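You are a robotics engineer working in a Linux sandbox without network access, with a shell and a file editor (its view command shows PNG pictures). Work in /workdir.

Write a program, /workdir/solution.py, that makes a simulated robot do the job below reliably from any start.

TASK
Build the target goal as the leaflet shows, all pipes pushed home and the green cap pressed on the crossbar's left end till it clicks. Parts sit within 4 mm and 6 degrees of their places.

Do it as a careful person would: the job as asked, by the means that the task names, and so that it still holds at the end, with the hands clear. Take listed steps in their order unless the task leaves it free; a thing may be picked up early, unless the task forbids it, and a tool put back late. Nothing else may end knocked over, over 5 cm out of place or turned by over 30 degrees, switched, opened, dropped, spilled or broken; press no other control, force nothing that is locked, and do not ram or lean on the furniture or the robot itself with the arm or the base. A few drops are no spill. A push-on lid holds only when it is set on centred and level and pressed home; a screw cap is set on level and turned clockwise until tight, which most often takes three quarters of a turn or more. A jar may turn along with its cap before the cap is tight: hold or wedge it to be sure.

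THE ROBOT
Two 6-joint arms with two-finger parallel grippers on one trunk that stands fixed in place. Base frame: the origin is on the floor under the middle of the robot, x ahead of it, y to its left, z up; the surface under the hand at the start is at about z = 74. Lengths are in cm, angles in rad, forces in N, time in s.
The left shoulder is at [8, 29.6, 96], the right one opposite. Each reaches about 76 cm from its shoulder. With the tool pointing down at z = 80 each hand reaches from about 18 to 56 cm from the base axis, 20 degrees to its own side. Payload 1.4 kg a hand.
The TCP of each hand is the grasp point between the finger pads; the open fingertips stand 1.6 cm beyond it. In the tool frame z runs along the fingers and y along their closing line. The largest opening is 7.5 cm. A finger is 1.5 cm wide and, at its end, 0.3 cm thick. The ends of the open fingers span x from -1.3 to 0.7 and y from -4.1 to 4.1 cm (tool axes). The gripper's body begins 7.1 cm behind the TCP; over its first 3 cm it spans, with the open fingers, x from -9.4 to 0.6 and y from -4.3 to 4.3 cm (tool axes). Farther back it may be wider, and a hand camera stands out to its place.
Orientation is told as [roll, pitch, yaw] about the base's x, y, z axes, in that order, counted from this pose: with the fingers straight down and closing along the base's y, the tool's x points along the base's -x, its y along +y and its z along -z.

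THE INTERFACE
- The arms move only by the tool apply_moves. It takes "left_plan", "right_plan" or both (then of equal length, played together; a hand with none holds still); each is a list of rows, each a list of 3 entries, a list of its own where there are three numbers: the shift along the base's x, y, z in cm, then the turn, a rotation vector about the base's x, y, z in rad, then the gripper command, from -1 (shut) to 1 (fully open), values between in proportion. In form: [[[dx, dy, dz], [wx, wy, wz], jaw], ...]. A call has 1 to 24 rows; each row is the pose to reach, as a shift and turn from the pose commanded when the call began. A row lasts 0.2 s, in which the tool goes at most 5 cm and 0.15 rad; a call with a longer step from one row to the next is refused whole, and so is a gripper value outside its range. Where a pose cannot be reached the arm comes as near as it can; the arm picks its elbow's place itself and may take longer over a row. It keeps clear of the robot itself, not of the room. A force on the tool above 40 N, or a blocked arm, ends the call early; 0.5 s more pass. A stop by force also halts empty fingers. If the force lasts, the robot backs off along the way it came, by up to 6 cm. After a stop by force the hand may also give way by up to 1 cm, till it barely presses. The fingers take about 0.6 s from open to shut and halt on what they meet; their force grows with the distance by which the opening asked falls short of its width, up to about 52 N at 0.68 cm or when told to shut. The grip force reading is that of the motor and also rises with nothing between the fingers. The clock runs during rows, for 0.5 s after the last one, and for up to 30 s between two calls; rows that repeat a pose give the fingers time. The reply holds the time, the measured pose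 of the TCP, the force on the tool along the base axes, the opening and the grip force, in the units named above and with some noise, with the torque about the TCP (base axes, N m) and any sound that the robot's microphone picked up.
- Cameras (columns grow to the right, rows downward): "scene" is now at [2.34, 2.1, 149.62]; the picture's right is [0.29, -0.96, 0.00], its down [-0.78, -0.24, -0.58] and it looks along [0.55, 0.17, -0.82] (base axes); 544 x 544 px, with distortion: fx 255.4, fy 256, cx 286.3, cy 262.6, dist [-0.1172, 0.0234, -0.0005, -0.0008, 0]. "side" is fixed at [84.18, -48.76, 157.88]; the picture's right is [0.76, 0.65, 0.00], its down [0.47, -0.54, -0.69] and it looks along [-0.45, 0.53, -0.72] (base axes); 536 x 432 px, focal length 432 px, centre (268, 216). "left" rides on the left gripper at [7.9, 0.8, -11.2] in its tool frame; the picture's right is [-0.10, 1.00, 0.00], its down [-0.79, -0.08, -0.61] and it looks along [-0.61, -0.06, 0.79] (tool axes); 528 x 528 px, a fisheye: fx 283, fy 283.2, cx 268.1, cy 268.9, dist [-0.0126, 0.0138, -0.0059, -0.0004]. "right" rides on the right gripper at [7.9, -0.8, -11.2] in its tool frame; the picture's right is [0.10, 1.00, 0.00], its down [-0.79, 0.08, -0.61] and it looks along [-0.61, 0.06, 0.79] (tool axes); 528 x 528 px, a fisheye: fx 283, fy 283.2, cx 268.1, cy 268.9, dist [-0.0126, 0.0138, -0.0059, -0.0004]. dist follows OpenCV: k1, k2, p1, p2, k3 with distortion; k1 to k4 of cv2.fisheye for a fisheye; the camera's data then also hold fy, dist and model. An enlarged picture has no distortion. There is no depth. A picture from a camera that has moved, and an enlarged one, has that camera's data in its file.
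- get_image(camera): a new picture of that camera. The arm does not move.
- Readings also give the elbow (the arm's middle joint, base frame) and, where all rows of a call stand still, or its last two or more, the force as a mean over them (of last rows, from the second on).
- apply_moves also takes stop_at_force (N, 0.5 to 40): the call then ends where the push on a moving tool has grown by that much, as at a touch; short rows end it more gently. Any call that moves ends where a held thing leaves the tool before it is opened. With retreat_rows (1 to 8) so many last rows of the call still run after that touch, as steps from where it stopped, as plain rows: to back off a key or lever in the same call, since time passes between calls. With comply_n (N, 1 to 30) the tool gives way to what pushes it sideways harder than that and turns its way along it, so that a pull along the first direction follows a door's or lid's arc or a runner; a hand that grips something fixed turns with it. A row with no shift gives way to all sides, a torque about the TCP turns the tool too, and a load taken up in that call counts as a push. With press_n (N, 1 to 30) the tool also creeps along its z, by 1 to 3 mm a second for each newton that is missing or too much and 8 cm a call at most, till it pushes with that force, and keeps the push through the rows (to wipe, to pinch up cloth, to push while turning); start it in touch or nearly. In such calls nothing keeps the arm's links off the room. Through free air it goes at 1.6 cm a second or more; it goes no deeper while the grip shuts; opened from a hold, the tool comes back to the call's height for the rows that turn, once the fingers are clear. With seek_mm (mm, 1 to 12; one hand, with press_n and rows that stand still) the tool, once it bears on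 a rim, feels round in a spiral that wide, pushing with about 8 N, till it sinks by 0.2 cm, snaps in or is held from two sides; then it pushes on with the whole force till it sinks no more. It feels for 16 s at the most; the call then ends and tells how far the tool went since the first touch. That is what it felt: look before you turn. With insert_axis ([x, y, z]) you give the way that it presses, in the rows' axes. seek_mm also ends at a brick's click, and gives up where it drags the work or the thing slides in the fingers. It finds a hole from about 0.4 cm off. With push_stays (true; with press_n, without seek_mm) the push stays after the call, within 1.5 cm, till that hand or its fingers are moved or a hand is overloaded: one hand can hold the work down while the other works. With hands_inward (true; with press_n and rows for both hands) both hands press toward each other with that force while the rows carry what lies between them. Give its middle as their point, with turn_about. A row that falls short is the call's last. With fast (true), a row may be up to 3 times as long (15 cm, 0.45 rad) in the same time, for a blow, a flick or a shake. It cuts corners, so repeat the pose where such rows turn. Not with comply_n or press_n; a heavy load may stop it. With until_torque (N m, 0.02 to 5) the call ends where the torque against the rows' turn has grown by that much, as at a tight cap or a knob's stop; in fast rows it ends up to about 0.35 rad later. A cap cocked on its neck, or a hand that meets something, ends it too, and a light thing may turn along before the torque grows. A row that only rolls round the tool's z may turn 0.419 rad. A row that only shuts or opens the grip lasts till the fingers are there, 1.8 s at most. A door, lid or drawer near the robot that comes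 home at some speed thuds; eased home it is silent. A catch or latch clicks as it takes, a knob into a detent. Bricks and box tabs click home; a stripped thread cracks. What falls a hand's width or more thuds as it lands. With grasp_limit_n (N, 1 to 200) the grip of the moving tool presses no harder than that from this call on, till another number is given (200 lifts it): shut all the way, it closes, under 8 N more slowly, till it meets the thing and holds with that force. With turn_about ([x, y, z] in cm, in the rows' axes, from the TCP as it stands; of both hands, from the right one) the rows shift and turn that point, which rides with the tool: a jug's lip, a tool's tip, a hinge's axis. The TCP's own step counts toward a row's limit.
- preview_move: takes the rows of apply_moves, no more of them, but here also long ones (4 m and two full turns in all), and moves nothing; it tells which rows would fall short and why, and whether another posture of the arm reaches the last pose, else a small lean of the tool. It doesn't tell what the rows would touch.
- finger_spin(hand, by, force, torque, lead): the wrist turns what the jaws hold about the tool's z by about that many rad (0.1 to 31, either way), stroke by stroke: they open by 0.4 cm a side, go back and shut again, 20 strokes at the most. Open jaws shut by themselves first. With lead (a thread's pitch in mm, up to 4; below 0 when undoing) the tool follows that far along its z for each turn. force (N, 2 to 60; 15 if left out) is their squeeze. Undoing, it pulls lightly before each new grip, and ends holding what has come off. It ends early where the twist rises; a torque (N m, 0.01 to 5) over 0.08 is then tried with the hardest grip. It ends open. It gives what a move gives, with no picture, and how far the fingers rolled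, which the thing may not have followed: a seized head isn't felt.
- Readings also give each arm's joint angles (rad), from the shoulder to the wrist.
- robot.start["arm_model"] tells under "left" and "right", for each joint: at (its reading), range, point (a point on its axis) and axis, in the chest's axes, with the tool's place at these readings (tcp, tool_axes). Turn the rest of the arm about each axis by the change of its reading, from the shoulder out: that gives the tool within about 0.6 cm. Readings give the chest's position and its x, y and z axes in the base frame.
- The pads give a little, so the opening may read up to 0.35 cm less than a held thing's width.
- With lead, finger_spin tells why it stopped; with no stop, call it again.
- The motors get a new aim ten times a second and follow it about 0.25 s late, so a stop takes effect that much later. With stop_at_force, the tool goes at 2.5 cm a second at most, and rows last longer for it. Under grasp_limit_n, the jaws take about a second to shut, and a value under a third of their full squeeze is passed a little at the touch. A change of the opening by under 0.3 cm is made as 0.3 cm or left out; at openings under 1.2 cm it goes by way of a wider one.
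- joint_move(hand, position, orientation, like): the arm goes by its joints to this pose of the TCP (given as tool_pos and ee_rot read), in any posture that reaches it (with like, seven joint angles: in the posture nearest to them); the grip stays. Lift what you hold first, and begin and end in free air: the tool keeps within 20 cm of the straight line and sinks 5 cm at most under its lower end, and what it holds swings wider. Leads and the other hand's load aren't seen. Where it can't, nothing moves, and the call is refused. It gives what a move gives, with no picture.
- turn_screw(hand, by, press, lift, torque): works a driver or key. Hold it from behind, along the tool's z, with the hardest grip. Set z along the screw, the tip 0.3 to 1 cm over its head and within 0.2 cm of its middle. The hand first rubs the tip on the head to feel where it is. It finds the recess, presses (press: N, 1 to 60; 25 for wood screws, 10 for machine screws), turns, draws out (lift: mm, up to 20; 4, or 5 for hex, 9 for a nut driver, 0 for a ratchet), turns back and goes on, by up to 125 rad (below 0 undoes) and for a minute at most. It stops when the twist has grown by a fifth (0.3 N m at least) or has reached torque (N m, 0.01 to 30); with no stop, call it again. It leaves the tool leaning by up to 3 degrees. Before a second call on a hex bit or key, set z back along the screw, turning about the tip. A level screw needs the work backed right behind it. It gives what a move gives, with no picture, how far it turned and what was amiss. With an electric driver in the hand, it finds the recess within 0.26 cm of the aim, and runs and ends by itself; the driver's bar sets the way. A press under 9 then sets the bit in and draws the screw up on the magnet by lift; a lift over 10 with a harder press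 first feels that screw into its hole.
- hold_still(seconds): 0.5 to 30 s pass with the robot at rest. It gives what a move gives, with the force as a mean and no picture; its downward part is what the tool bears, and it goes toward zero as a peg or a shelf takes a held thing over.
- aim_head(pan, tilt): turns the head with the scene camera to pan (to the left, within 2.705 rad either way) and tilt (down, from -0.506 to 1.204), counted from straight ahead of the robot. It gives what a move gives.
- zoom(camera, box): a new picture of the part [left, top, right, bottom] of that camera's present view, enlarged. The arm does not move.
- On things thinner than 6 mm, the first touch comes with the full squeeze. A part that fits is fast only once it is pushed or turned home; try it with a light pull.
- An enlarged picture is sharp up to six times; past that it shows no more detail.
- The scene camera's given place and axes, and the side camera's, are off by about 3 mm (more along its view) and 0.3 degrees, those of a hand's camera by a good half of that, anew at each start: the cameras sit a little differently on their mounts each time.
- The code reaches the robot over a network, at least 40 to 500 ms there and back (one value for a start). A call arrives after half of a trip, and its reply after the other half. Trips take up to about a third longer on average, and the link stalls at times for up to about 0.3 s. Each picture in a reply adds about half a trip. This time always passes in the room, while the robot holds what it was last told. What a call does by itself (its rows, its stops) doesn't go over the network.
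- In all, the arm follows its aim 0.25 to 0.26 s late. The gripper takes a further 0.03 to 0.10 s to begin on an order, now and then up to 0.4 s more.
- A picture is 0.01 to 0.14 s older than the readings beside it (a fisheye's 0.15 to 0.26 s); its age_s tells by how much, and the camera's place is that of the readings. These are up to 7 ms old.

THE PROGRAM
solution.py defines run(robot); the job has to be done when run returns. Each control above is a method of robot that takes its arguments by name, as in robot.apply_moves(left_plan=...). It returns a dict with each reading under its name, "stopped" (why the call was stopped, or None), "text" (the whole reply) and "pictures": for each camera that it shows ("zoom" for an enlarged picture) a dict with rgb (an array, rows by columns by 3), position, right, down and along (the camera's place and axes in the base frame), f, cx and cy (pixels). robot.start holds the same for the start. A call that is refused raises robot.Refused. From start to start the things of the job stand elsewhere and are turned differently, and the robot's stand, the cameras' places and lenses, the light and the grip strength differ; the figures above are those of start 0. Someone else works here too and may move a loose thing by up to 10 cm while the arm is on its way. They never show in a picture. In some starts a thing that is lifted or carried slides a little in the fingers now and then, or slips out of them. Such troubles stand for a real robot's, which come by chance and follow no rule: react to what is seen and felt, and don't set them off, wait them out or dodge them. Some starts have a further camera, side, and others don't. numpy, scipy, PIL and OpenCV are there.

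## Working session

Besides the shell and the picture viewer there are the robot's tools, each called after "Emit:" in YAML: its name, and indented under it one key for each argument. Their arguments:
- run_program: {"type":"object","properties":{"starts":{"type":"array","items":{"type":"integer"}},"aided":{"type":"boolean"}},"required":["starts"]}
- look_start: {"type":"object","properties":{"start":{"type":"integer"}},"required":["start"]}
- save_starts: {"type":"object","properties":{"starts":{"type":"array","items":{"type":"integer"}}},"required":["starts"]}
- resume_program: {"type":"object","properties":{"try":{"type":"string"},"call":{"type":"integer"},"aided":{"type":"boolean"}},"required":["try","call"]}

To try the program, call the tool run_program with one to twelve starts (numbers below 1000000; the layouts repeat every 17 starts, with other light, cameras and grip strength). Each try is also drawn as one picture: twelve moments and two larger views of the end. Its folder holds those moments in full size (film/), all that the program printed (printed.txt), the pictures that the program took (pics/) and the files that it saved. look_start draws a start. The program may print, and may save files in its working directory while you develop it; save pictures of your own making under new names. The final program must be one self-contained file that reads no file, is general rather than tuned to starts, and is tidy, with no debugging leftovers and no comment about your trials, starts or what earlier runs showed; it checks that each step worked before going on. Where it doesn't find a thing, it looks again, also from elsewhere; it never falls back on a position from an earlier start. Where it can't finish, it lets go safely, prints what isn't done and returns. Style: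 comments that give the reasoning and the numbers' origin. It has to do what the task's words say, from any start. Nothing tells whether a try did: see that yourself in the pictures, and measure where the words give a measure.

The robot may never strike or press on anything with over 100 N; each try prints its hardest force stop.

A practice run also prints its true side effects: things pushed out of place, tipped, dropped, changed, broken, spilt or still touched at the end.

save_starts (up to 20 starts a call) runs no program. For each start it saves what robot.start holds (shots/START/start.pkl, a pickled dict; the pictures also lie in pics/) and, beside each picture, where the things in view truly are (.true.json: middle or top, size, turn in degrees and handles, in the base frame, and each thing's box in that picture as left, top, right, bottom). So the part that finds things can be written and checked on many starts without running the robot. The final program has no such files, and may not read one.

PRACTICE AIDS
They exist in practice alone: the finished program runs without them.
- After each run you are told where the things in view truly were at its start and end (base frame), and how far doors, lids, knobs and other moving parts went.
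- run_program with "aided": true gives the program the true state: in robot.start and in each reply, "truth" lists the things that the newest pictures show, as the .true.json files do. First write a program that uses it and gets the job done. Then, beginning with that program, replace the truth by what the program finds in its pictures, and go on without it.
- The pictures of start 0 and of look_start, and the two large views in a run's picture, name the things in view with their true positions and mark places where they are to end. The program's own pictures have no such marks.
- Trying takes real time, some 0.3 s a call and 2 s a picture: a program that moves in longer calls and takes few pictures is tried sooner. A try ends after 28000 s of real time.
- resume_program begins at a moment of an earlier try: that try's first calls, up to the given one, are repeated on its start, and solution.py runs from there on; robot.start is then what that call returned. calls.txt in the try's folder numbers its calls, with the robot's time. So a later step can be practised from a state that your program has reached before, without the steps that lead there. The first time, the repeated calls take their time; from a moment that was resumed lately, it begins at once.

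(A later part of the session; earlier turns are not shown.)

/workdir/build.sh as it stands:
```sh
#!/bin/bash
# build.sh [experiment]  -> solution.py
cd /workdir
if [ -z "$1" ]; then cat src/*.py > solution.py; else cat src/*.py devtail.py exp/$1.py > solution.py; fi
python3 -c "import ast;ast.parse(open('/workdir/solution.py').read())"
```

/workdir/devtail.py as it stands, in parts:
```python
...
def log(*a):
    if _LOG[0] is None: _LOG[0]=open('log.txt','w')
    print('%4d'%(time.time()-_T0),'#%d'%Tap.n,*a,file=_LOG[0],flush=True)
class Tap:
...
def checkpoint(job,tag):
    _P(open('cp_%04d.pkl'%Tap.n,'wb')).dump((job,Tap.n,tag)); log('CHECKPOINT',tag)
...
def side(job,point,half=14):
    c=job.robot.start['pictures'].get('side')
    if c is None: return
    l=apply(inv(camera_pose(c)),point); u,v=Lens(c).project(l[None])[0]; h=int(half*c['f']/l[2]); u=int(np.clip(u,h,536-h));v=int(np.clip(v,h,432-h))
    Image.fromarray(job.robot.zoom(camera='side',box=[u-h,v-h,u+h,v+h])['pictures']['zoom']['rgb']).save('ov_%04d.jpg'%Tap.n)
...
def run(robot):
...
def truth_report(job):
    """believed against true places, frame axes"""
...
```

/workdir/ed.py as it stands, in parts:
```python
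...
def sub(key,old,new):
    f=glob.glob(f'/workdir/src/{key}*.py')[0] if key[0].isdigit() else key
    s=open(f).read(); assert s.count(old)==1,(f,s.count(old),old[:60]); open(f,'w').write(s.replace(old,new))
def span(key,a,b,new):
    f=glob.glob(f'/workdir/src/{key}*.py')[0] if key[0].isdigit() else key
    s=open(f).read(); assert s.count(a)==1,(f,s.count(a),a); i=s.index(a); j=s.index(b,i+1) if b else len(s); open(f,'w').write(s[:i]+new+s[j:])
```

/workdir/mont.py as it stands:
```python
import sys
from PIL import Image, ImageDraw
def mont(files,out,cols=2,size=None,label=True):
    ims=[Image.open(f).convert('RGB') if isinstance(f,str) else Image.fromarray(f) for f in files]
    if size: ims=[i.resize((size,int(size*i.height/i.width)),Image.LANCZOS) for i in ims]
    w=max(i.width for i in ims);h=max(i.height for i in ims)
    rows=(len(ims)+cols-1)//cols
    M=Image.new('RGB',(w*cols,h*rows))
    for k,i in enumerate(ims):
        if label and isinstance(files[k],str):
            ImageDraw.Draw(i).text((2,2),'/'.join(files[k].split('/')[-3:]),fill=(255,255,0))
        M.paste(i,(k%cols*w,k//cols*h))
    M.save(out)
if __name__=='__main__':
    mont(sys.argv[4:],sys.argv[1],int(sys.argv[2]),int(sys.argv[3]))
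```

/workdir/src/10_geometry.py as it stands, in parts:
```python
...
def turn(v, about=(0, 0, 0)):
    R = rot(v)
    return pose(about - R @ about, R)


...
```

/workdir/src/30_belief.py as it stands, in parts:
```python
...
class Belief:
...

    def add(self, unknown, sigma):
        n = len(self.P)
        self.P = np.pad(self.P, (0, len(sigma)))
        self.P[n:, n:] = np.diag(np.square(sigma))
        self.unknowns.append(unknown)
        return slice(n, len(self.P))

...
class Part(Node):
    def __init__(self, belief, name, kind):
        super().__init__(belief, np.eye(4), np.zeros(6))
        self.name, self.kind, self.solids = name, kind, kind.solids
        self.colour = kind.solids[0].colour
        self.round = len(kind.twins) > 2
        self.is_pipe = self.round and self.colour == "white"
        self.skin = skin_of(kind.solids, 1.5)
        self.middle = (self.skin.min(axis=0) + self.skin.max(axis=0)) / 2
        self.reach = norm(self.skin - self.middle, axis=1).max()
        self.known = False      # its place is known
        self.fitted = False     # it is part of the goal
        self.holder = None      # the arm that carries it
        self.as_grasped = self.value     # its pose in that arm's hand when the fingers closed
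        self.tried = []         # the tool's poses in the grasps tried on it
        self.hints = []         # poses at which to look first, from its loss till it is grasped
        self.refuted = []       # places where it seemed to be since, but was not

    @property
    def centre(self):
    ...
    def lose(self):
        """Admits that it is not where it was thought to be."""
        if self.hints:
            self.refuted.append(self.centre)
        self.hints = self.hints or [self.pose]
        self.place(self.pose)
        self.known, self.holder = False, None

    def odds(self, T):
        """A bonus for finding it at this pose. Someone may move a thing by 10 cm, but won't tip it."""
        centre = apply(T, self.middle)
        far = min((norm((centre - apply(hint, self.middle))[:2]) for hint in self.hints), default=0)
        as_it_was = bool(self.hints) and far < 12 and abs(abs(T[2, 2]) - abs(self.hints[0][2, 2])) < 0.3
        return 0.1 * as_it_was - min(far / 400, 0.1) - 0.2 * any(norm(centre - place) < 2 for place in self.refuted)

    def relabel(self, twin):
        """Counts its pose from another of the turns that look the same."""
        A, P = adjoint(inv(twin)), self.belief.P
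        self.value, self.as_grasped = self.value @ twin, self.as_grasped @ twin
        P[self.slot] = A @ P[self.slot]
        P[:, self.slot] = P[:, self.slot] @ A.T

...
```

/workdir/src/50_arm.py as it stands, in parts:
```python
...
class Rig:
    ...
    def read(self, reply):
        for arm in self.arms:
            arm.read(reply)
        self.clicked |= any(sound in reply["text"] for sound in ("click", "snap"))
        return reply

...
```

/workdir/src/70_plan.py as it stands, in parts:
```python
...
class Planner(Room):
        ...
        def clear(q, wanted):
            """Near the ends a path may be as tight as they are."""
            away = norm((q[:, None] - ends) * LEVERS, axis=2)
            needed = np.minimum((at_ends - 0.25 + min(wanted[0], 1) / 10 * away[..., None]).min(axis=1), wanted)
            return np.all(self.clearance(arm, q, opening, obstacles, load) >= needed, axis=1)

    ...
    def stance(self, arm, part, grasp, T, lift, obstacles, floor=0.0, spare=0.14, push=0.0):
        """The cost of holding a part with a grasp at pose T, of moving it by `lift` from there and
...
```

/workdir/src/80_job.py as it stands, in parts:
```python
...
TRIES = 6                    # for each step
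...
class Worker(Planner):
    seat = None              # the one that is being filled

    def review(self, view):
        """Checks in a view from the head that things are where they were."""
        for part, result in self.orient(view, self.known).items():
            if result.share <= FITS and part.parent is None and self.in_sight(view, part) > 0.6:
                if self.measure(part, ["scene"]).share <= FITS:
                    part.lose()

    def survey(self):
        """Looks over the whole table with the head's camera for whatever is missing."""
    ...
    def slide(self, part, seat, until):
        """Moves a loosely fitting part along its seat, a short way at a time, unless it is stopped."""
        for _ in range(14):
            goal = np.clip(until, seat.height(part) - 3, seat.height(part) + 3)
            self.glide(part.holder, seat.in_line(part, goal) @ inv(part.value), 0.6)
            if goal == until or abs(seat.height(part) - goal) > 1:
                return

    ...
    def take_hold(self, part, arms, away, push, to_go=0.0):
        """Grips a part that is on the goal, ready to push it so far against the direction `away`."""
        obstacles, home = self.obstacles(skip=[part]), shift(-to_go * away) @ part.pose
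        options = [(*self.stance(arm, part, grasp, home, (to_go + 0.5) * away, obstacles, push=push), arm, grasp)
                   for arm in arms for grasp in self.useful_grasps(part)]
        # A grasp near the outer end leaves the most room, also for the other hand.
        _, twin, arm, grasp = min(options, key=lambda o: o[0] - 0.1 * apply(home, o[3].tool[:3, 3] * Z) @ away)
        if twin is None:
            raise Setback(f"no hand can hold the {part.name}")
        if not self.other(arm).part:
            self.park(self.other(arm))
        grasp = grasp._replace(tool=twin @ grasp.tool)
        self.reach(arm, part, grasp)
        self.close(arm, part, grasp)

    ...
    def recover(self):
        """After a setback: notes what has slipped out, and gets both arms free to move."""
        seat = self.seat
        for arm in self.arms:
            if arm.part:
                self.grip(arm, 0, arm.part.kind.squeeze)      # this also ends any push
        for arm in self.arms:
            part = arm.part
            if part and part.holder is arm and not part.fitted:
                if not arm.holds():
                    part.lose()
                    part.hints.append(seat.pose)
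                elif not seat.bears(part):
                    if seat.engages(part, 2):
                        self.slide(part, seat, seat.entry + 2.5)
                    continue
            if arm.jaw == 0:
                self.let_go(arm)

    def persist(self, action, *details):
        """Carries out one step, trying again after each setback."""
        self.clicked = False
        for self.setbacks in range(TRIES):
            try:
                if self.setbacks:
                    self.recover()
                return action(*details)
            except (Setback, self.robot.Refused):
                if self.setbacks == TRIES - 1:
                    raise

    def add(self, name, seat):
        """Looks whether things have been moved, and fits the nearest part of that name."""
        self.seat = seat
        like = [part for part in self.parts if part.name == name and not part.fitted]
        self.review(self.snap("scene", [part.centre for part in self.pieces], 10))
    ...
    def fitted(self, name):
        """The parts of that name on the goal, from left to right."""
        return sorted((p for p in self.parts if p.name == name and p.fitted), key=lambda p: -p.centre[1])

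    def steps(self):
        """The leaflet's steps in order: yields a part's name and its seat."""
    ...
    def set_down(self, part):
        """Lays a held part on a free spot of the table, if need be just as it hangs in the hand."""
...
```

```bash
cd /workdir && ls runs | tail -12 && cat lg.sh && cat devtail.py exp/f1.py && cat ed.py dev.py fin.py
```

```text
019_start46
020_start58
020_start63
021_start58
022_start38
022_start43
022_start49
022_start80
023_start49
023_start50
023_start51
023_start52
#!/bin/bash
# lg.sh run [from-call] [to-call] [pattern]
awk -v a=${2:-0} -v b=${3:-99999} '{n=substr($2,2)+0; if($2!~/^#/)n=last; last=n; if(n>=a&&n<=b)print}' /workdir/runs/$1*/log.txt | grep -E "${4:-STEP|route|OFFSET|press|END|REPLY|grip|SETB|Error}" | sed -e 's/gates.*//' -e 's/  */ /g' -e 's/^ *[0-9]* #/#/' | cut -c1-${W:-150}
# ---------------------------------------------------------------- development only
import pickle,sys,os,time,types,io,glob,traceback,shutil
from PIL import Image
np.set_printoptions(precision=2,suppress=True,linewidth=200)
_G=globals()
class _P(pickle.Pickler):
    def persistent_id(s,o):
        if isinstance(o,type) and _G.get(o.__name__) is o: return o.__name__
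        if isinstance(o,Tap): return 'TAP'
def _load(f,tap):
    u=pickle.Unpickler(open(f,'rb')); u.persistent_load=lambda n: tap if n=='TAP' else _G[n]; return u.load()
_LOG=[None];_T0=time.time()
def log(*a):
    if _LOG[0] is None: _LOG[0]=open('log.txt','w')
    print('%4d'%(time.time()-_T0),'#%d'%Tap.n,*a,file=_LOG[0],flush=True)
class Tap:
    n=0
    def __init__(s,r): s.r=r; s.start=r.start; s.Refused=r.Refused; s.calls=[]; s.truth={}
    def __getattr__(s,name):
        def f(**k):
            t=time.time(); r=getattr(s.r,name)(**k); Tap.n+=1
            d=dict(r); d['pictures']={a:{x:y for x,y in v.items() if x!='rgb'} for a,v in r.get('pictures',{}).items()}
            s.calls.append((Tap.n,name,k,d,time.time()-t)); s.last=r
            odd=[l for l in r['text'].split('\n')[1:] if not l.startswith(('left_','right_','chest','head','left joints','right joints','stops so far'))]
            if name not in('zoom','get_image') and (odd or r['stopped']): log('  REPLY',odd,r['stopped'])
            return r
        return f
def checkpoint(job,tag):
    _P(open('cp_%04d.pkl'%Tap.n,'wb')).dump((job,Tap.n,tag)); log('CHECKPOINT',tag)
def overlay(view,sets,k=1):
    im=np.ascontiguousarray(np.clip(view.rgb,0,255).astype(np.uint8))
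    for e in sets:
        if not len(e): continue
        off,w=e.match(2.5)
        for p,o,ww in zip(e.uv,off,w):
            cv2.circle(im,tuple(np.round(p*8).astype(int).tolist()),6,(0,255,0) if ww>0 and abs(o)<1.2 else (255,0,255),-1,cv2.LINE_AA,3)
    return im
def wrap(cls,name,before=None,after=None):
    if not hasattr(cls,name): return
    f=getattr(cls,name)
    def g(s,*a,**k):
        c=before(s,*a,**k) if before else None
        t=time.time(); r=f(s,*a,**k)
        if after: after(s,r,c,time.time()-t,*a,**k)
        return r
    setattr(cls,name,g)
def _refit(s,r,c,dt,views,parts,*a,**k):
    if QUIET[0] or not r: return
    cams=[[n for n,c in s.cameras.items() if c is v.camera][0] for v in views]
    log('  view',*['%s%d'%(c[0],v.f[0]) for c,v in zip(cams,views)],'n%d'%(NS[0]-c),' '.join('%s:%d/%d'%(p.name.replace(' ','')[:6],v[0]*100,v[1]*100) for p,v in r.items()))
    for view in views:
        b=s.blockers(view.camera)
        if len(parts)==1 or view.f[0]<300 or cams[0]=='scene': Image.fromarray(overlay(view,[Edges(view,p,[x[1:] for x in b if x[0] is not p]) for p in s.known if view.shows(view.pixels(apply(p.pose,p.skin))).any()])).save('ov_%04d.jpg'%view.n,quality=88)
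NS=[0]
wrap(Room,'study',before=lambda *a:NS.__setitem__(0,NS[0]+1))
wrap(Room,'refit',before=lambda *a:NS[0],after=_refit)
wrap(Room,'snap',after=lambda s,r,*a,**k:setattr(r,'n',Tap.n))
QUIET=[0]
def _sb(s,part,*a): QUIET[0]=1; SC.clear()
def _sa(s,r,c,dt,part,*a): QUIET[0]=0; log('search',part.name,part.known,part.centre,'z',part.pose[:3,2],np.array(SC),'%.0fs'%dt)
SC=[]
wrap(Room,'search',_sb,_sa); wrap(Room,'suppose',after=lambda s,r,*a:SC.append(r))
wrap(Part,'lose',before=lambda s:log('LOST',s.name,s.centre))
def _sbinit(s,*a): log('SETBACK',*a); SB.append(Tap.n); Exception.__init__(s,*a)
Setback.__init__=_sbinit
def gname(g):
    R=g.tool[:3,:3]; return 'at%s z%s x%s w%.1f'%(g.tool[:3,3].round(1),R[:,2].round(1),R[:,0].round(1),g.width)
def _route(s,r,c,dt,part,*a):
    log('route',part.name,part.centre,r[0],r[1].name if r[0]=='pick' else '',gname(r[2]) if r[0] in('pick','pass') else '','%.1fs'%dt)
wrap(Planner,'route',after=_route)
MOVES=[]
def _follow(s,r,c,dt,arm,post,*a,**k):
    post=np.atleast_2d(post); e=arm.q-post[-1]; MOVES.append((arm.name,c,post,arm.q,arm.motors,arm.weight(arm.q),Tap.n))
    log('  move',arm.name,len(post),arm.hand.pose[:3,3],'err',arm.hand.pose[:3,3]-arm.tool_at(post[-1])[:3,3],'dq',((post[-1]-c[0])*1e3).round().astype(int),'e',(e*1e3).round().astype(int),'F',arm.force.round(0))
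wrap(Rig,'follow',before=lambda s,arm,*a,**k:(arm.q,arm.motors,arm.slack),after=_follow)
wrap(Rig,'grip',after=lambda s,r,c,dt,arm,*a,**k:log('  grip',arm.name,a,arm.opening,s.robot.last[arm.name+'_grip_force']))
def from_truth(job,truth):
    names={'goal frame':'frame','post pad':'pad','tee fitting':'tee','slip cap':'black cap','net panel':'net'}
    for t in truth:
        n=names.get(t['name'],t['name']);c=np.array(t['centre']);R=rot(Z*(t['yaw']+90)*DEG)
        T=pose(c,R@rot(-Y*90*DEG))@shift(-Z*t['size'][2]/2) if t['tilt']>45 else pose((c[0],c[1],t['foot_top_z'][0]),R)
        p=[p for p in job.parts if p.name==n and not p.known][0]
        p.place(T);p.loosen((.1,.1,.03),(.001,.001,.5*DEG),shift(c));p.known=True
    job.note_stands()
def side(job,point,half=14):
    c=job.robot.start['pictures'].get('side')
    if c is None: return
    l=apply(inv(camera_pose(c)),point); u,v=Lens(c).project(l[None])[0]; h=int(half*c['f']/l[2]); u=int(np.clip(u,h,536-h));v=int(np.clip(v,h,432-h))
    Image.fromarray(job.robot.zoom(camera='side',box=[u-h,v-h,u+h,v+h])['pictures']['zoom']['rgb']).save('ov_%04d.jpg'%Tap.n)
def finish(job):
    try: job.persist(job.stand_back)
    except Exception: log(traceback.format_exc())
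    m=job.missing(); truth_report(job); log('DONE',m); print('missing',m,'setbacks',SB)
SB=[]
def run(robot):
    tap=Tap(robot)
    try:
        shutil.copy('/workdir/solution.py','solution_used.py')
        if robot.start.get('clock',1)>0:
            job,Tap.n,tag=_load(open('/workdir/resume.txt').read().strip(),tap)
            tap.start=pickle.load(open(os.path.dirname(open('/workdir/resume.txt').read().strip())+'/start.pkl','rb'))
        else: job,tag=None,None
        pickle.dump(tap.start,open('start.pkl','wb'))
        experiment(tap,job,tag)
    except Exception: log(traceback.format_exc()); print(traceback.format_exc()[-150:])
    finally: pickle.dump((tap.calls,MOVES),open('calls.pkl','wb'))
def _watch(s,r,c,dt,part,seat,*a,**k):
    o=seat.offset(part); log('OFFSET',o[0],o[1]/DEG,'gates',seat.depth,'doubt',part.doubt(part.pose,seat.hosts[0])*sigmas(1,1/DEG))
wrap(Worker,'watch',after=_watch)
def _press(s,r,c,dt,part,seat,force,*a,**k):
    o=seat.offset(part); log('  press',force,'F',part.holder.force.round(1),o[0],o[1]/DEG,part.holder.opening)
wrap(Worker,'press',after=_press)
def truth_report(job):
    """believed against true places, frame axes"""
    t=job.robot.last.get('truth')
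    if not t: return
    names={'goal frame':'frame','post pad':'pad','tee fitting':'tee','slip cap':'black cap','net panel':'net'}
    fr=[x for x in t if x['name']=='goal frame']
    if not fr: return
    c=np.array(fr[0]['centre']); F=pose((c[0],c[1],74),rot(Z*(fr[0]['yaw']+90)*DEG))
    log('TRUE frame',c,fr[0]['yaw'],fr[0]['tilt'],'believed',job.frame.pose[:3,3])
    for p in job.parts[2:]:
        if p.fitted:
            xs=[x for x in t if names.get(x['name'],x['name'])==p.name]
            if xs:
                x=min(xs,key=lambda x:norm(np.array(x['centre'])-p.centre))
                log('TRUE',p.name,apply(inv(F),x['centre']),'yaw %.1f tilt %.1f'%(x['yaw']-fr[0]['yaw'],x['tilt']),np.array(x['foot_top_z'])-74,'believed',apply(inv(job.frame.pose),p.centre),rotvec((inv(job.frame.pose)@p.pose)[:3,:3])/DEG)
wrap(Worker,'inspect',after=lambda s,r,c,dt,part,seat,*a:log('END',seat.offset(part)[0],seat.offset(part)[1]/DEG))
wrap(Worker,'gauge',after=lambda s,r,c,dt,top,*a:log('GAUGE',top.name,r))
def experiment(robot,job,tag):
    if job is None:
        job=Worker(robot); job.persist(job.prepare); tag=0
        Image.fromarray(np.uint8(np.clip(job.snap('scene',[apply(job.leaflet.pose,(3,-9,5))],13).rgb,0,255))).save('leaflet.jpg')
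        checkpoint(job,0)
    for p,(n,k) in zip(job.parts,kit()): p.kind=k; p.__dict__.setdefault('refuted',[])
    try:
        for i,(name,seat) in enumerate(job.steps()):
            if i<tag: continue
            log('STEP',i,name)
            job.persist(job.add,name,seat)
            side(job,job.frame.centre+8*Z,20); truth_report(job)
            checkpoint(job,i+1)
        for top in job.fitted('black cap')+job.fitted('tee'): job.persist(job.straighten,top)
    except (Setback,robot.Refused) as e: log(traceback.format_exc()); print('GAVE UP',e)
    finish(job)
import glob
def sub(key,old,new):
    f=glob.glob(f'/workdir/src/{key}*.py')[0] if key[0].isdigit() else key
    s=open(f).read(); assert s.count(old)==1,(f,s.count(old),old[:60]); open(f,'w').write(s.replace(old,new))
def span(key,a,b,new):
    f=glob.glob(f'/workdir/src/{key}*.py')[0] if key[0].isdigit() else key
    s=open(f).read(); assert s.count(a)==1,(f,s.count(a),a); i=s.index(a); j=s.index(b,i+1) if b else len(s); open(f,'w').write(s[:i]+new+s[j:])
import os
os.environ.setdefault('OPENBLAS_NUM_THREADS','1')
import glob,json,pickle,sys,time
from PIL import Image
for _f in sorted(glob.glob('/workdir/src/*.py')): exec(compile(open(_f).read(),_f,'exec'))
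from mont import mont
from plot import panel,grid
np.set_printoptions(precision=3,suppress=True,linewidth=200)
def loadpic(f):
    f=f.replace('.png','').replace('.json','')
    d=json.load(open(f+'.json')); d['rgb']=np.array(Image.open(f+'.png').convert('RGB')); return d
def overlay(view,sets,k=2,extra=()):
    im=cv2.resize(np.clip(view.rgb,0,255).astype(np.uint8),None,fx=k,fy=k,interpolation=cv2.INTER_CUBIC)
    for e in sets:
        if not len(e): continue
        off,w=e.match(2.5)
        for p,o,ww in zip(e.uv,off,w):
            cv2.circle(im,tuple(np.round(((p+.5)*k-.5)*8).astype(int).tolist()),8,(0,255,0) if ww>0 and abs(o)<1.2 else (255,0,255),-1,cv2.LINE_AA,3)
    for T,solids in extra:
        eye=apply(inv(T),view.camera.pose[:3,3])
        for s in solids:
            for pts,*_ in s.edges(eye,.15):
                for p in view.pixels(apply(T,pts)):
                    if np.abs(p).max()<2000: cv2.circle(im,tuple(np.round((p+.5)*k-.5).astype(int).tolist()),0,(0,255,255),-1)
    return im

def loadcp(f):
    u=pickle.Unpickler(open(f,'rb')); u.persistent_load=lambda n: None if n=='TAP' else globals()[n]; job=u.load()[0]; [p.__dict__.setdefault('refuted',[]) for p in job.parts]; return job
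def gname(g):
    R=g.tool[:3,:3]; return 'at%s z%s x%s w%.1f'%(g.tool[:3,3].round(1),R[:,2].round(1),R[:,0].round(1),g.width)
from replay import picmap
def rundir(r): return glob.glob('runs/'+r+'*')[0]
# final true errors (mm) of a run from its log
import sys,glob,re,numpy as np
NOM={'net':[(6,0,9.9)],'yellow target':[(-.5,6.8,4.2)],'blue target':[(-.5,0,6.2)],'orange target':[(-.5,-6.8,4.2)],'pad':[(-6,12.5,11.4),(-6,-12.5,11.4)],'short pipe':[(6,12.5,9.4),(6,-12.5,9.4)],'long pipe':[(-6,12.5,11.4),(-6,-12.5,11.4)],'tee':[(-6,12.5,20.2),(-6,-12.5,20.2)],'black cap':[(6,12.5,15.2),(6,-12.5,15.2)],'crossbar':[(-6,0,21.4)]}
for d in sorted(glob.glob('runs/%s*'%sys.argv[1])):
    t=open(d+'/log.txt').read(); out=[]
    for l in t[t.rfind('TRUE frame'):].split('\n')[1:]:
        m=re.search(r'TRUE ([a-z ]+) \[([^\]]*)\] yaw (\S+) tilt (\S+)',l)
        if m:
            e=min(np.linalg.norm(np.array(m[2].split(),float)-n) for n in NOM[m[1]]); tl=abs((float(m[4])+45)%90-45)
            out.append('%s%.0f%s'%(m[1][:3],e*10,'/%d°'%tl if tl>1 else ''))
    print(d[5:],t.strip().split('\n')[-1].split()[:2],*out)
```

```bash
cd /workdir && for r in runs/023*; do echo $r; ls $r | head -5; grep -E "SETB|LOST|REPLY|GAUGE" $r/log.txt | cut -c1-200; done
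```

```text
runs/023_start49
calls.pkl
calls.txt
cp_0026.pkl
cp_0076.pkl
cp_0129.pkl
2987 #885   REPLY ['heard: snap'] None
3062 #904 GAUGE black cap [ 0.01  0.02 -0.  ]
3083 #912 GAUGE black cap [ 0.13  0.15 -0.  ]
3103 #920 GAUGE tee [-0.13  0.09  0.  ]
3122 #928 GAUGE tee [ 0.14  0.27 -0.  ]
3198 #940 GAUGE tee [ 0.04  0.26 -0.  ]
3261 #952 GAUGE tee [ 0.1  0.2 -0. ]
3327 #964 GAUGE tee [ 0.07  0.21 -0.  ]
3379 #973 GAUGE tee [ 0.02  0.11 -0.  ]
3418 #979 GAUGE tee [ 0.02  0.03 -0.  ]
3442 #988 GAUGE tee [-0.04  0.02  0.  ]
runs/023_start50
calls.pkl
calls.txt
cp_0025.pkl
cp_0079.pkl
cp_0141.pkl
 713 #225 LOST black cap [ 57.2  -27.8   75.36]
 713 #225 SETBACK the black cap is not where it was
 942 #318 SETBACK the black cap does not go in
1113 #384 SETBACK the black cap does not go in
1264 #449 SETBACK the black cap does not go in
1420 #514 SETBACK the black cap does not go in
1589 #580 SETBACK the black cap does not go in
runs/023_start51
calls.pkl
calls.txt
cp_0025.pkl
cp_0078.pkl
cp_0148.pkl
2429 #694 LOST tee [ 31.42 -13.01  76.98]
3457 #902   REPLY ['heard: snap'] None
3548 #922 GAUGE black cap [ 0.06  0.04 -0.  ]
3566 #930 GAUGE black cap [ 0.05  0.05 -0.  ]
3586 #938 GAUGE tee [-0.29 -0.14  0.  ]
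3586 #938 SETBACK no hand can hold the tee
3596 #944 GAUGE tee [-0.3  -0.14  0.  ]
3596 #944 SETBACK no hand can hold the tee
3606 #950 GAUGE tee [-0.33 -0.15  0.  ]
3606 #950 SETBACK no hand can hold the tee
3617 #956 GAUGE tee [-0.3  -0.16  0.  ]
3685 #968 GAUGE tee [-0.4  -0.11  0.  ]
3749 #980 GAUGE tee [-0.31 -0.06  0.  ]
3815 #992 GAUGE tee [-0.12 -0.02  0.  ]
3846 #997 GAUGE tee [-0.05 -0.    0.  ]
3874 #1007 GAUGE tee [-0.01 -0.13  0.  ]
3900 #1017 GAUGE tee [-0.11  0.23  0.  ]
3991 #1036 GAUGE tee [ 0.01  0.18 -0.  ]
4051 #1046 GAUGE tee [ 0.08  0.2  -0.  ]
4131 #1058 GAUGE tee [ 0.04  0.15 -0.  ]
4184 #1065 GAUGE tee [ 0.09  0.   -0.  ]
4208 #1073 GAUGE tee [ 0.08  0.02 -0.  ]
runs/023_start52
calls.pkl
calls.txt
cp_0025.pkl
cp_0075.pkl
cp_0140.pkl
2865 #866   REPLY ['heard: snap'] None
2940 #885 GAUGE black cap [ 0.06  0.08 -0.  ]
2959 #893 GAUGE black cap [ 0.04  0.06 -0.  ]
2985 #903 GAUGE tee [-0.48  0.01  0.  ]
3042 #915 GAUGE tee [-0.24 -0.04  0.  ]
3092 #927 GAUGE tee [-0.31 -0.02  0.  ]
3146 #939 GAUGE tee [-0.13 -0.06  0.  ]
3179 #945 GAUGE tee [-0.05 -0.08  0.  ]
3202 #954 GAUGE tee [ 0.1   0.09 -0.  ]
3225 #964 GAUGE tee [-0.12  0.44  0.  ]
3281 #976 GAUGE tee [-0.12  0.38  0.  ]
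3322 #988 GAUGE tee [-0.03  0.35  0.  ]
3370 #1000 GAUGE tee [-0.02  0.31  0.  ]
3411 #1010 GAUGE tee [ 0.05  0.04 -0.  ]
3430 #1020 GAUGE tee [-0.08  0.08  0.  ]
```

```bash
cd /workdir && ./lg.sh 023_start50 215 330 "STEP|route|OFFSET|press|END|REPLY|grip|SETB|LOST|search" | head -90; ls runs/023_start50 | grep ov_ | sed -n 95,190p | tr '\n' ' '
```

```text
#216 grip right (4.6,) 4.6 0.1
#219 END [-0.05 0.04 0.03] [ 0.15 -0.08 0.13]
#220 STEP 3 black cap
#221 route black cap [ 57.12 -27.83 75.36] pick right at[-0.4 0. 1.9] z[ 0.3 0. -1. ] x[-1. 0. -0.3] w2.8 0.7s
#225 LOST black cap [ 57.2 -27.8 75.36]
#225 SETBACK the black cap is not where it was
#233 search black cap True [ 50.02 -29.7 75.24] z [-0. -0. -1.] [0.93 0.93 0.93 0.93 0.9 0.9 0.9 0.89 0.73 0. 0. 0. 0.93] 2s
#233 route black cap [ 50.02 -29.7 75.24] pick right at[0.2 0. 0.1] z[0. 0. 1.] x[ 1. 0. -0.] w2.8 0.6s
#240 grip right (0, 200) 2.76 54.8
#242 route black cap [ 49.88 -29.64 79.9 ] pass at[-0.7 0. 1.6] z[ 0.7 0. -0.7] x[-0.7 0. -0.7] w2.8 0.4s
#252 grip left (0, 200) 2.76 55.3
#253 grip right (4.56,) 4.56 0.1
#257 route black cap [ 37.25 10.11 102.36] fit 0.4s
#265 OFFSET [0. 0.06 5.82] [-0.64 0.16 0. ] 
#268 OFFSET [-0.09 -0.04 3.22] [ 0.71 0.58 -0. ] 
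#271 OFFSET [ 0.06 -0.11 2. ] [ 0.45 0.17 -0. ] 
#274 OFFSET [ 0.04 -0. 2.45] [ 0.39 0.29 -0. ] 
#276 press 4 F [ 2.3 -0.4 5.8] [ 0.07 -0.03 1.9 ] [ 0.48 0.12 -0. ] 2.76
#278 OFFSET [ 0.04 -0.05 1.94] [ 0.46 0.03 -0. ] 
#280 press 4 F [ 2. -0.1 5.5] [ 0.07 -0.06 1.97] [ 0.39 -0.04 0. ] 2.76
#282 OFFSET [ 0.05 -0.08 2. ] [ 0.37 -0.11 0. ] 
#284 press 4 F [ 2.1 -0.2 4.9] [ 0.16 -0.17 2. ] [ 0.13 -0.21 0. ] 2.76
#286 OFFSET [ 0.2 -0.17 2. ] [ 0.13 -0.3 0. ] 
#289 OFFSET [ 0.19 -0.01 2.02] [ 0.36 0.11 -0. ] 
#291 press 4 F [ 2.5 -0.6 4.8] [0.18 0.02 1.95] [ 0.51 -0.15 0. ] 2.76
#293 OFFSET [ 0.2 -0.01 1.96] [ 0.46 -0.22 0. ] 
#296 OFFSET [-0.26 0.06 1.98] [ 0.65 0.6 -0. ] 
#299 OFFSET [-0.09 -0.04 2.12] [ 0.35 0.43 -0. ] 
#301 press 4 F [-3.4 0.7 1.1] [-0.29 0.06 1.97] [ 0.24 0.05 -0. ] 2.76
#303 OFFSET [-0.3 0.05 2.03] [ 1.44 0.44 -0. ] 
#306 OFFSET [ 0.25 -0.04 2.28] [ 0.98 0. -0. ] 
#308 press 4 F [ 1.9 -0. 3.2] [ 0.4 -0.11 2.05] [ 0.03 -0.93 0. ] 2.76
#310 OFFSET [ 0.42 -0.18 2.03] [-0.15 -1.07 0. ] 
#313 OFFSET [0.26 0.07 2.05] [ 0.39 -0.62 0. ] 
#316 OFFSET [0.08 0.11 2.04] [ 0.47 -0.09 0. ] 
#318 press 4 F [ 2.3 -0.3 4. ] [0.09 0.14 2.02] [ 0.58 -0.23 0. ] 2.76
#318 SETBACK the black cap does not go in
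#319 grip left (0, 200) 2.76 55.1
#321 route black cap [59.91 7.71 92.53] fit 0.5s
#330 OFFSET [-0.04 0.18 5.37] [-0.86 0.29 0. ] 
ov_0205.jpg ov_0206.jpg ov_0214.jpg ov_0215.jpg ov_0218.jpg ov_0219.jpg ov_0220.jpg ov_0221.jpg ov_0225.jpg ov_0226.jpg ov_0227.jpg ov_0228.jpg ov_0231.jpg ov_0232.jpg ov_0233.jpg ov_0236.jpg ov_0239.jpg ov_0242.jpg ov_0247.jpg ov_0249.jpg ov_0251.jpg ov_0255.jpg ov_0260.jpg ov_0263.jpg ov_0264.jpg ov_0265.jpg ov_0267.jpg ov_0268.jpg ov_0270.jpg ov_0271.jpg ov_0273.jpg ov_0274.jpg ov_0277.jpg ov_0278.jpg ov_0281.jpg ov_0282.jpg ov_0285.jpg ov_0286.jpg ov_0288.jpg ov_0289.jpg ov_0292.jpg ov_0293.jpg ov_0295.jpg ov_0296.jpg ov_0298.jpg ov_0299.jpg ov_0302.jpg ov_0303.jpg ov_0305.jpg ov_0306.jpg ov_0309.jpg ov_0310.jpg ov_0312.jpg ov_0313.jpg ov_0315.jpg ov_0316.jpg ov_0321.jpg ov_0325.jpg ov_0328.jpg ov_0329.jpg ov_0330.jpg ov_0332.jpg ov_0333.jpg ov_0335.jpg ov_0336.jpg ov_0339.jpg ov_0340.jpg ov_0343.jpg ov_0344.jpg ov_0346.jpg ov_0347.jpg ov_0350.jpg ov_0351.jpg ov_0353.jpg ov_0354.jpg ov_0357.jpg ov_0358.jpg ov_0360.jpg ov_0361.jpg ov_0364.jpg ov_0365.jpg ov_0368.jpg ov_0369.jpg ov_0371.jpg ov_0372.jpg ov_0375.jpg ov_0376.jpg ov_0378.jpg ov_0379.jpg ov_0382.jpg ov_0383.jpg ov_0387.jpg ov_0391.jpg ov_0394.jpg ov_0395.jpg ov_0396.jpg 
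```

```bash
cd /workdir && R=runs/023_start50; python3 mont.py tmp/m.png 4 400 $R/ov_0236.jpg $R/ov_0239.jpg $R/ov_0247.jpg $R/ov_0249.jpg $R/ov_0251.jpg $R/ov_0264.jpg $R/ov_0265.jpg $R/ov_0267.jpg $R/ov_0205.jpg $R/ov_0206.jpg $R/ov_0218.jpg $R/ov_0219.jpg; ls $R/pics 2>/dev/null | head -3
```

```text
(no output)
```

View /workdir/tmp/m.png

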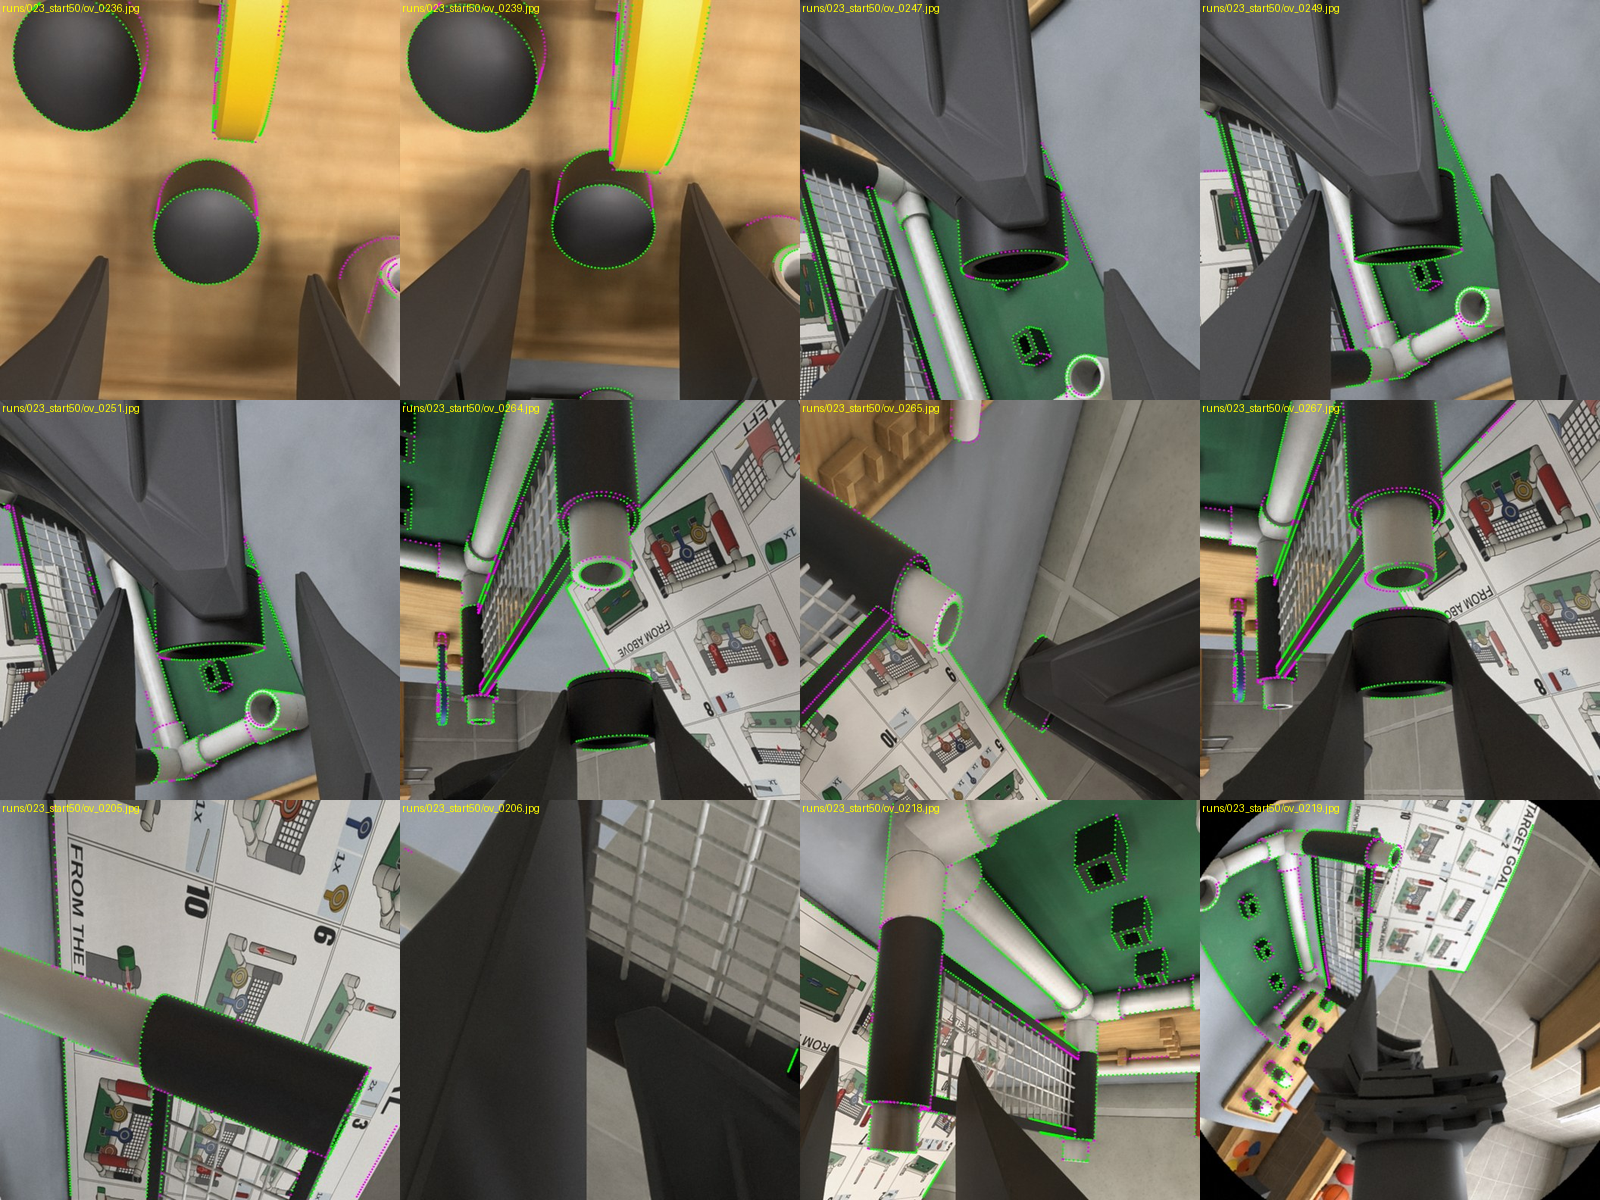

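```bash
cd /workdir && rm -rf tmp/src_023 && cp -r src tmp/src_023 && python3 - <<'EOF'
from ed import *
sub('30','''        as_it_was = bool(self.hints) and far < 12 and abs(abs(T[2, 2]) - abs(self.hints[0][2, 2])) < 0.3
''','''        ups = (T @ self.kind.twins)[:, 2, 2]
        as_it_was = bool(self.hints) and far < 12 and np.abs(ups - self.hints[0][2, 2]).min() < 0.3
''')
sub('30','''        self.refuted = []       # places where it seemed to be since, but was not
''','''        self.refuted = []       # places where it seemed to be since, but was not
        self.was_lost = False
''')
sub('30','''        self.known, self.holder = False, None

    def odds''','''        self.known, self.holder, self.was_lost = False, None, True

    def odds''')
sub('80','''        options = [(*self.stance(arm, part, grasp, home, (to_go + 0.5) * away, obstacles, push=push), arm, grasp)
''','''        options = [(*self.stance(arm, part, grasp, home, (to_go + 0.5) * away, obstacles, 0, 0.07, push), arm, grasp)
''')
sub('80','''                        self.slide(part, seat, seat.entry + 2.5)
                    continue
''','''                        self.slide(part, seat, seat.entry + 2.5)
                        if "cap" in part.name and part.was_lost:     # its ends look alike: try the other
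                            part.relabel(turn(Y * np.pi, part.middle))
                    continue
''')
span('80','''    def persist(self''','''    def add(self''','''    def persist(self, action, *details):
        """Carries out one step, trying again after each setback; tells whether it worked."""
        self.clicked = False
        for self.setbacks in range(TRIES):
            try:
                if self.trouble:
                    self.recover()
                action(*details)
                self.trouble = None
                return True
            except (Setback, self.robot.Refused, np.linalg.LinAlgError) as trouble:
                self.trouble = str(trouble) or "a call was refused"
        print("Giving up:", self.trouble)
        return False

''')
sub('80','''    seat = None              # the one that is being filled
''','''    seat = None              # the one that is being filled
    trouble = None           # what went wrong in the last try
''')
sub('80','''        self.recover()
        for arm in self.arms:
            if arm.part:
                self.set_down(arm.part)''','''        for arm in self.arms:
            if arm.part:
                self.set_down(arm.part)''')
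span('80','''def run(robot):''',None,'''def run(robot):
    worker = Worker(robot)
    if worker.persist(worker.prepare) and all(worker.persist(worker.add, *step) for step in worker.steps()):
        for top in worker.fitted("black cap") + worker.fitted("tee"):
            worker.persist(worker.straighten, top)
    if not worker.persist(worker.stand_back):
        print("The hands may not be clear.")
    missing = worker.missing()
    print("Not fitted: " + ", ".join(missing) if missing else "The goal is built, and the green cap has clicked.")
''')
sub('exp/f1.py','''    try:
        for i,(name,seat) in enumerate(job.steps()):
            if i<tag: continue
            log('STEP',i,name)
            job.persist(job.add,name,seat)
            side(job,job.frame.centre+8*Z,20); truth_report(job)
            checkpoint(job,i+1)
        for top in job.fitted('black cap')+job.fitted('tee'): job.persist(job.straighten,top)
    except (Setback,robot.Refused) as e: log(traceback.format_exc()); print('GAVE UP',e)
''','''    for i,(name,seat) in enumerate(job.steps()):
        if i<tag: continue
        log('STEP',i,name)
        if not job.persist(job.add,name,seat): break
        side(job,job.frame.centre+8*Z,20); truth_report(job)
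        checkpoint(job,i+1)
    else:
        for top in job.fitted('black cap')+job.fitted('tee'): job.persist(job.straighten,top)
''')
sub('exp/f1.py',"p.__dict__.setdefault('refuted',[])","p.__dict__.setdefault('was_lost',False)")
sub('dev.py',"p.__dict__.setdefault('refuted',[])","p.__dict__.setdefault('was_lost',False)")
sub('devtail.py','''            t=time.time(); r=getattr(s.r,name)(**k); Tap.n+=1
''','''            t=time.time()
            try: r=getattr(s.r,name)(**k)
            except s.Refused as e: log('  REPLY REFUSED',str(e)[:200]); raise
            Tap.n+=1
''')
EOF
grep -n "persist" dry.py; ./lg.sh 023_start51 690 705 "." | cut -c1-260 | head -30
```

```text
#691 view l642 n1 leafle:100/50 frame:87/45 net:96/50 yellow:90/70 blueta:91/50 pad:95/50 blackc:93/47
#691 view r702 n2 pad:95/50 crossb:56/13
#691 view l642 r702 n2 tee:77/58
#691 END [-0.05 0.01 -0.01] [0.07 0.01 0.18]
#692 TRUE frame [54.2 10.4 76.9] -86.0 0 believed [53.99 10.23 73.73]
#692 TRUE net [ 6.01 -0.02 9.9 ] yaw 180.0 tilt 0.0 [ 5.9 13.9] believed [ 6. -0.02 9.88] [0.16 0.03 0.21]
#692 TRUE yellow target [-0.53 6.75 4.2 ] yaw 1.0 tilt 0.0 [0.4 8.1] believed [-0.45 6.79 4.11] [ 0.03 -0.37 0.56]
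#692 TRUE blue target [-0.51 -0.06 6.2 ] yaw 0.0 tilt 0.0 [ 0.4 12.1] believed [-0.48 -0.03 6.16] [ 0.02 -0.04 0.01]
#692 TRUE orange target [-0.48 -6.88 4.2 ] yaw 0.0 tilt 0.0 [0.4 8.1] believed [-0.45 -6.83 4.15] [-0.03 -0.13 0.01]
#692 TRUE pad [-6.15 12.36 11.4 ] yaw -30.0 tilt 0.0 [ 5.9 16.9] believed [-6.13 12.46 11.38] [0.01 0.4 1.47]
#692 TRUE pad [ -5.99 -12.61 11.4 ] yaw -60.0 tilt 0.0 [ 5.9 16.9] believed [ -6.03 -12.55 11.38] [-0.04 -0.01 5.65]
#692 TRUE short pipe [ 5.99 12.51 9.4 ] yaw 245.0 tilt 180.0 [ 2.9 15.9] believed [ 5.99 12.54 9.39] [-0.13 0.18 1.28]
#692 TRUE short pipe [ 6.04 -12.55 9.4 ] yaw 250.0 tilt 0.0 [ 2.9 15.9] believed [ 5.95 -12.51 9.37] [-0.5 0.65 -2.22]
#692 TRUE long pipe [-6.05 12.45 11.4 ] yaw 251.0 tilt 180.0 [ 2.9 19.9] believed [-6.02 12.49 11.4 ] [0.03 0.28 1.69]
#692 TRUE long pipe [ -5.99 -12.51 11.4 ] yaw 216.0 tilt 180.0 [ 2.9 19.9] believed [ -6.02 -12.48 11.39] [ 0.13 -0.43 2.61]
#692 TRUE tee [-6.05 12.45 20.2 ] yaw 0.0 tilt 0.0 [17.5 22.9] believed [-6.03 12.49 20.05] [0.07 0.01 0.18]
#692 TRUE black cap [ 5.98 12.41 15.2 ] yaw 131.0 tilt 0.0 [14.1 16.3] believed [ 6.04 12.46 15.05] [ 0.15 -0.11 -4.27]
#692 TRUE black cap [ 6.05 -12.45 15.2 ] yaw -28.0 tilt 0.0 [14.1 16.3] believed [ 6.06 -12.48 15.09] [-0.19 -0.06 -0.25]
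#692 CHECKPOINT 13
#692 STEP 13 tee
#693 view s566 n2 leafle:100/50 frame:75/52 net:56/31 yellow:87/67 orange:85/68 pad:84/37 pad:100/50 crossb:89/48 tee:14/5 tee:74/46
#694 view s1624 n2 frame:87/48
#694 view s1624 n3 tee:11/5
#694 LOST tee [ 31.42 -13.01 76.98]
#695 move left 16 [ 23.2 32.39 131.72] err [-0.34 -0.31 0.01] dq [-375 -802 -390 335 -140 -270] e [34 -5 -5 11 25 10] F [-0. 0. -0.]
#697 move right 28 [ 24.58 -32.55 131.51] err [-0.06 0.34 -0.17] dq [ -827 -1067 -651 1835 734 1442] e [ 55 -13 19 -9 44 9] F [-0. -1. -0.]
#700 view s663 n2 leafle:100/50 frame:81/73 net:78/59 yellow:88/71 blueta:85/72 pad:92/43 crossb:88/45 tee:79/51 blackc:72/44
#700 view s642 n2 leafle:100/50 frame:76/71 net:73/62 yellow:88/71 blueta:84/71 orange:88/70 pad:90/41 pad:98/76 longpi:92/50 tee:73/39 greenc:95/85 b
#700 view s663 n1 leafle:100/50 greenc:97/85
#700 search tee True [ 31.78 -19.38 76.95] z [0. 0.01 1. ] [0.52 0.5 0.55 0.56 0.38 0. 0.36 0. 0.16 0. 0. 0. 0.56] 13s
```

```bash
cd /workdir && ./lg.sh 023_start51 700 730 "search|route|grip|SETB|view . ?[lr].* tee" | cut -c1-200 | head; grep -E "route tee|search tee" runs/023_start51/log.txt | cut -c1-200; grep -E "route tee|search tee" runs/023_start49/log.txt | cut -c1-200; python3 - <<'EOF'
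import pickle,numpy as np,glob
for d in sorted(glob.glob('/workdir/runs/02[23]*')):
    try: calls,_=pickle.load(open(d+'/calls.pkl','rb'))
    except Exception as e: print(d,e); continue
    print(d,len(calls))
    st=pickle.load(open(d+'/start.pkl','rb'))
    print([ (t['name'],t['centre'][:2]) for t in st['truth'] if t['name'] in('tee fitting','slip cap')])
EOF
```

```text
#700 search tee True [ 31.78 -19.38 76.95] z [0. 0.01 1. ] [0.52 0.5 0.55 0.56 0.38 0. 0.36 0. 0.16 0. 0. 0. 0.56] 13s
#700 route tee [ 31.78 -19.38 76.95] pick right at[-0. -0.1 3.7] z[ 0. 0.7 -0.7] x[-0. -0.7 -0.7] w2.9 1.2s
#706 grip right (0, 200) 2.85 51.7
#708 route tee [ 31.57 -19.4 81.29] fit 1.0s
 206 #8 search tee True [ 31.3  -12.61  76.91] z [ 0. -0.  1.] [0.63 0.6  0.63 0.63 0.57 0.61 0.63 0.56 0.   0.63] 8s
 214 #8 search tee True [ 38.76 -12.59  76.87] z [ 0. -0.  1.] [0.6  0.61 0.56 0.56 0.   0.   0.   0.14 0.15 0.61] 8s
2213 #643 route tee [ 38.89 -13.05  76.95] pick left at[-0.1  0.   3.7] z[ 0.5  0.  -0.9] x[-0.9  0.  -0.5] w4.4 1.2s
2244 #656 route tee [ 38.83 -12.91  80.92] fit   1.0s
2453 #700 search tee True [ 31.78 -19.38  76.95] z [0.   0.01 1.  ] [0.52 0.5  0.55 0.56 0.38 0.   0.36 0.   0.16 0.   0.   0.   0.56] 13s
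2454 #700 route tee [ 31.78 -19.38  76.95] pick right at[-0.  -0.1  3.7] z[ 0.   0.7 -0.7] x[-0.  -0.7 -0.7] w2.9 1.2s
2478 #708 route tee [ 31.57 -19.4   81.29] fit   1.0s
 212 #8 search tee False [0.   0.   2.58] z [0. 0. 1.] [0.37 0.4  0.38 0.32 0.4  0.36 0.32 0.26 0.  ] 8s
 220 #8 search tee False [0.   0.   2.58] z [0. 0. 1.] [0.37 0.4  0.4  0.38 0.   0.31 0.36 0.   0.33] 8s
 228 #8 search tee True [ 28.68 -27.4   76.83] z [0. 0. 1.] [0.39 0.31 0.38 0.4  0.4  0.32 0.36 0.36 0.   0.4 ] 5s
 232 #8 search tee True [ 21.2  -27.44  76.82] z [-0.  0.  1.] [0.32 0.32 0.27 0.36 0.28 0.11 0.36 0.22 0.22 0.36] 3s
1913 #607 route tee [ 28.43 -27.99  76.98] pick right at[-0.  -0.2  3.8] z[ 0.   0.5 -0.9] x[-0.  -0.9 -0.5] w2.9 1.3s
1940 #618 route tee [ 28.62 -28.    81.39] fit   1.1s
2114 #662 route tee [ 20.92 -28.    77.01] pick right at[-0.2  0.   3.8] z[-0.3  0.  -1. ] x[-1.   0.   0.3] w4.4 1.3s
2135 #671 route tee [ 21.09 -28.05  81.32] put   1.1s
2163 #677 route tee [29.19 -4.52 76.67] pick right at[-0.2  0.   3.7] z[ 0.3  0.  -1. ] x[-1.   0.  -0.3] w4.4 1.3s
2183 #687 route tee [29.6  -4.35 80.6 ] fit   1.1s
/workdir/runs/022_start38 978
[('tee fitting', [26.8, -33.0]), ('slip cap', [41.3, -33.0]), ('tee fitting', [34.3, -33.0]), ('slip cap', [47.3, -33.0])]
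/workdir/runs/022_start43 1172
[('tee fitting', [36.8, -28.0]), ('slip cap', [52.6, -27.5]), ('tee fitting', [44.3, -28.0]), ('slip cap', [54.2, -32.5])]
/workdir/runs/022_start49 662
[('tee fitting', [21.8, -28.0]), ('slip cap', [36.3, -28.0]), ('tee fitting', [29.3, -28.0]), ('slip cap', [42.3, -28.0])]
/workdir/runs/022_start80 1153
[('tee fitting', [31.8, -13.0]), ('slip cap', [45.7, -13.9]), ('tee fitting', [39.3, -13.0]), ('slip cap', [52.3, -13.0])]
/workdir/runs/023_start49 992
[('tee fitting', [21.8, -28.0]), ('slip cap', [36.3, -28.0]), ('tee fitting', [29.3, -28.0]), ('slip cap', [42.3, -28.0])]
/workdir/runs/023_start50 593
[('tee fitting', [36.8, -28.0]), ('slip cap', [53.3, -33.9]), ('tee fitting', [44.3, -28.0]), ('slip cap', [57.3, -28.0])]
/workdir/runs/023_start51 1078
[('tee fitting', [31.8, -13.0]), ('slip cap', [46.3, -13.0]), ('tee fitting', [39.3, -13.0]), ('slip cap', [51.7, -12.4])]
/workdir/runs/023_start52 1024
[('tee fitting', [26.8, -23.0]), ('slip cap', [45.6, -29.8]), ('tee fitting', [34.3, -23.0]), ('slip cap', [47.3, -23.0])]
```

```bash
cd /workdir && ./build.sh f1 && df -h /workdir | tail -1
```

```text
/dev/vda        252G  2.0G   80G   3% /
```

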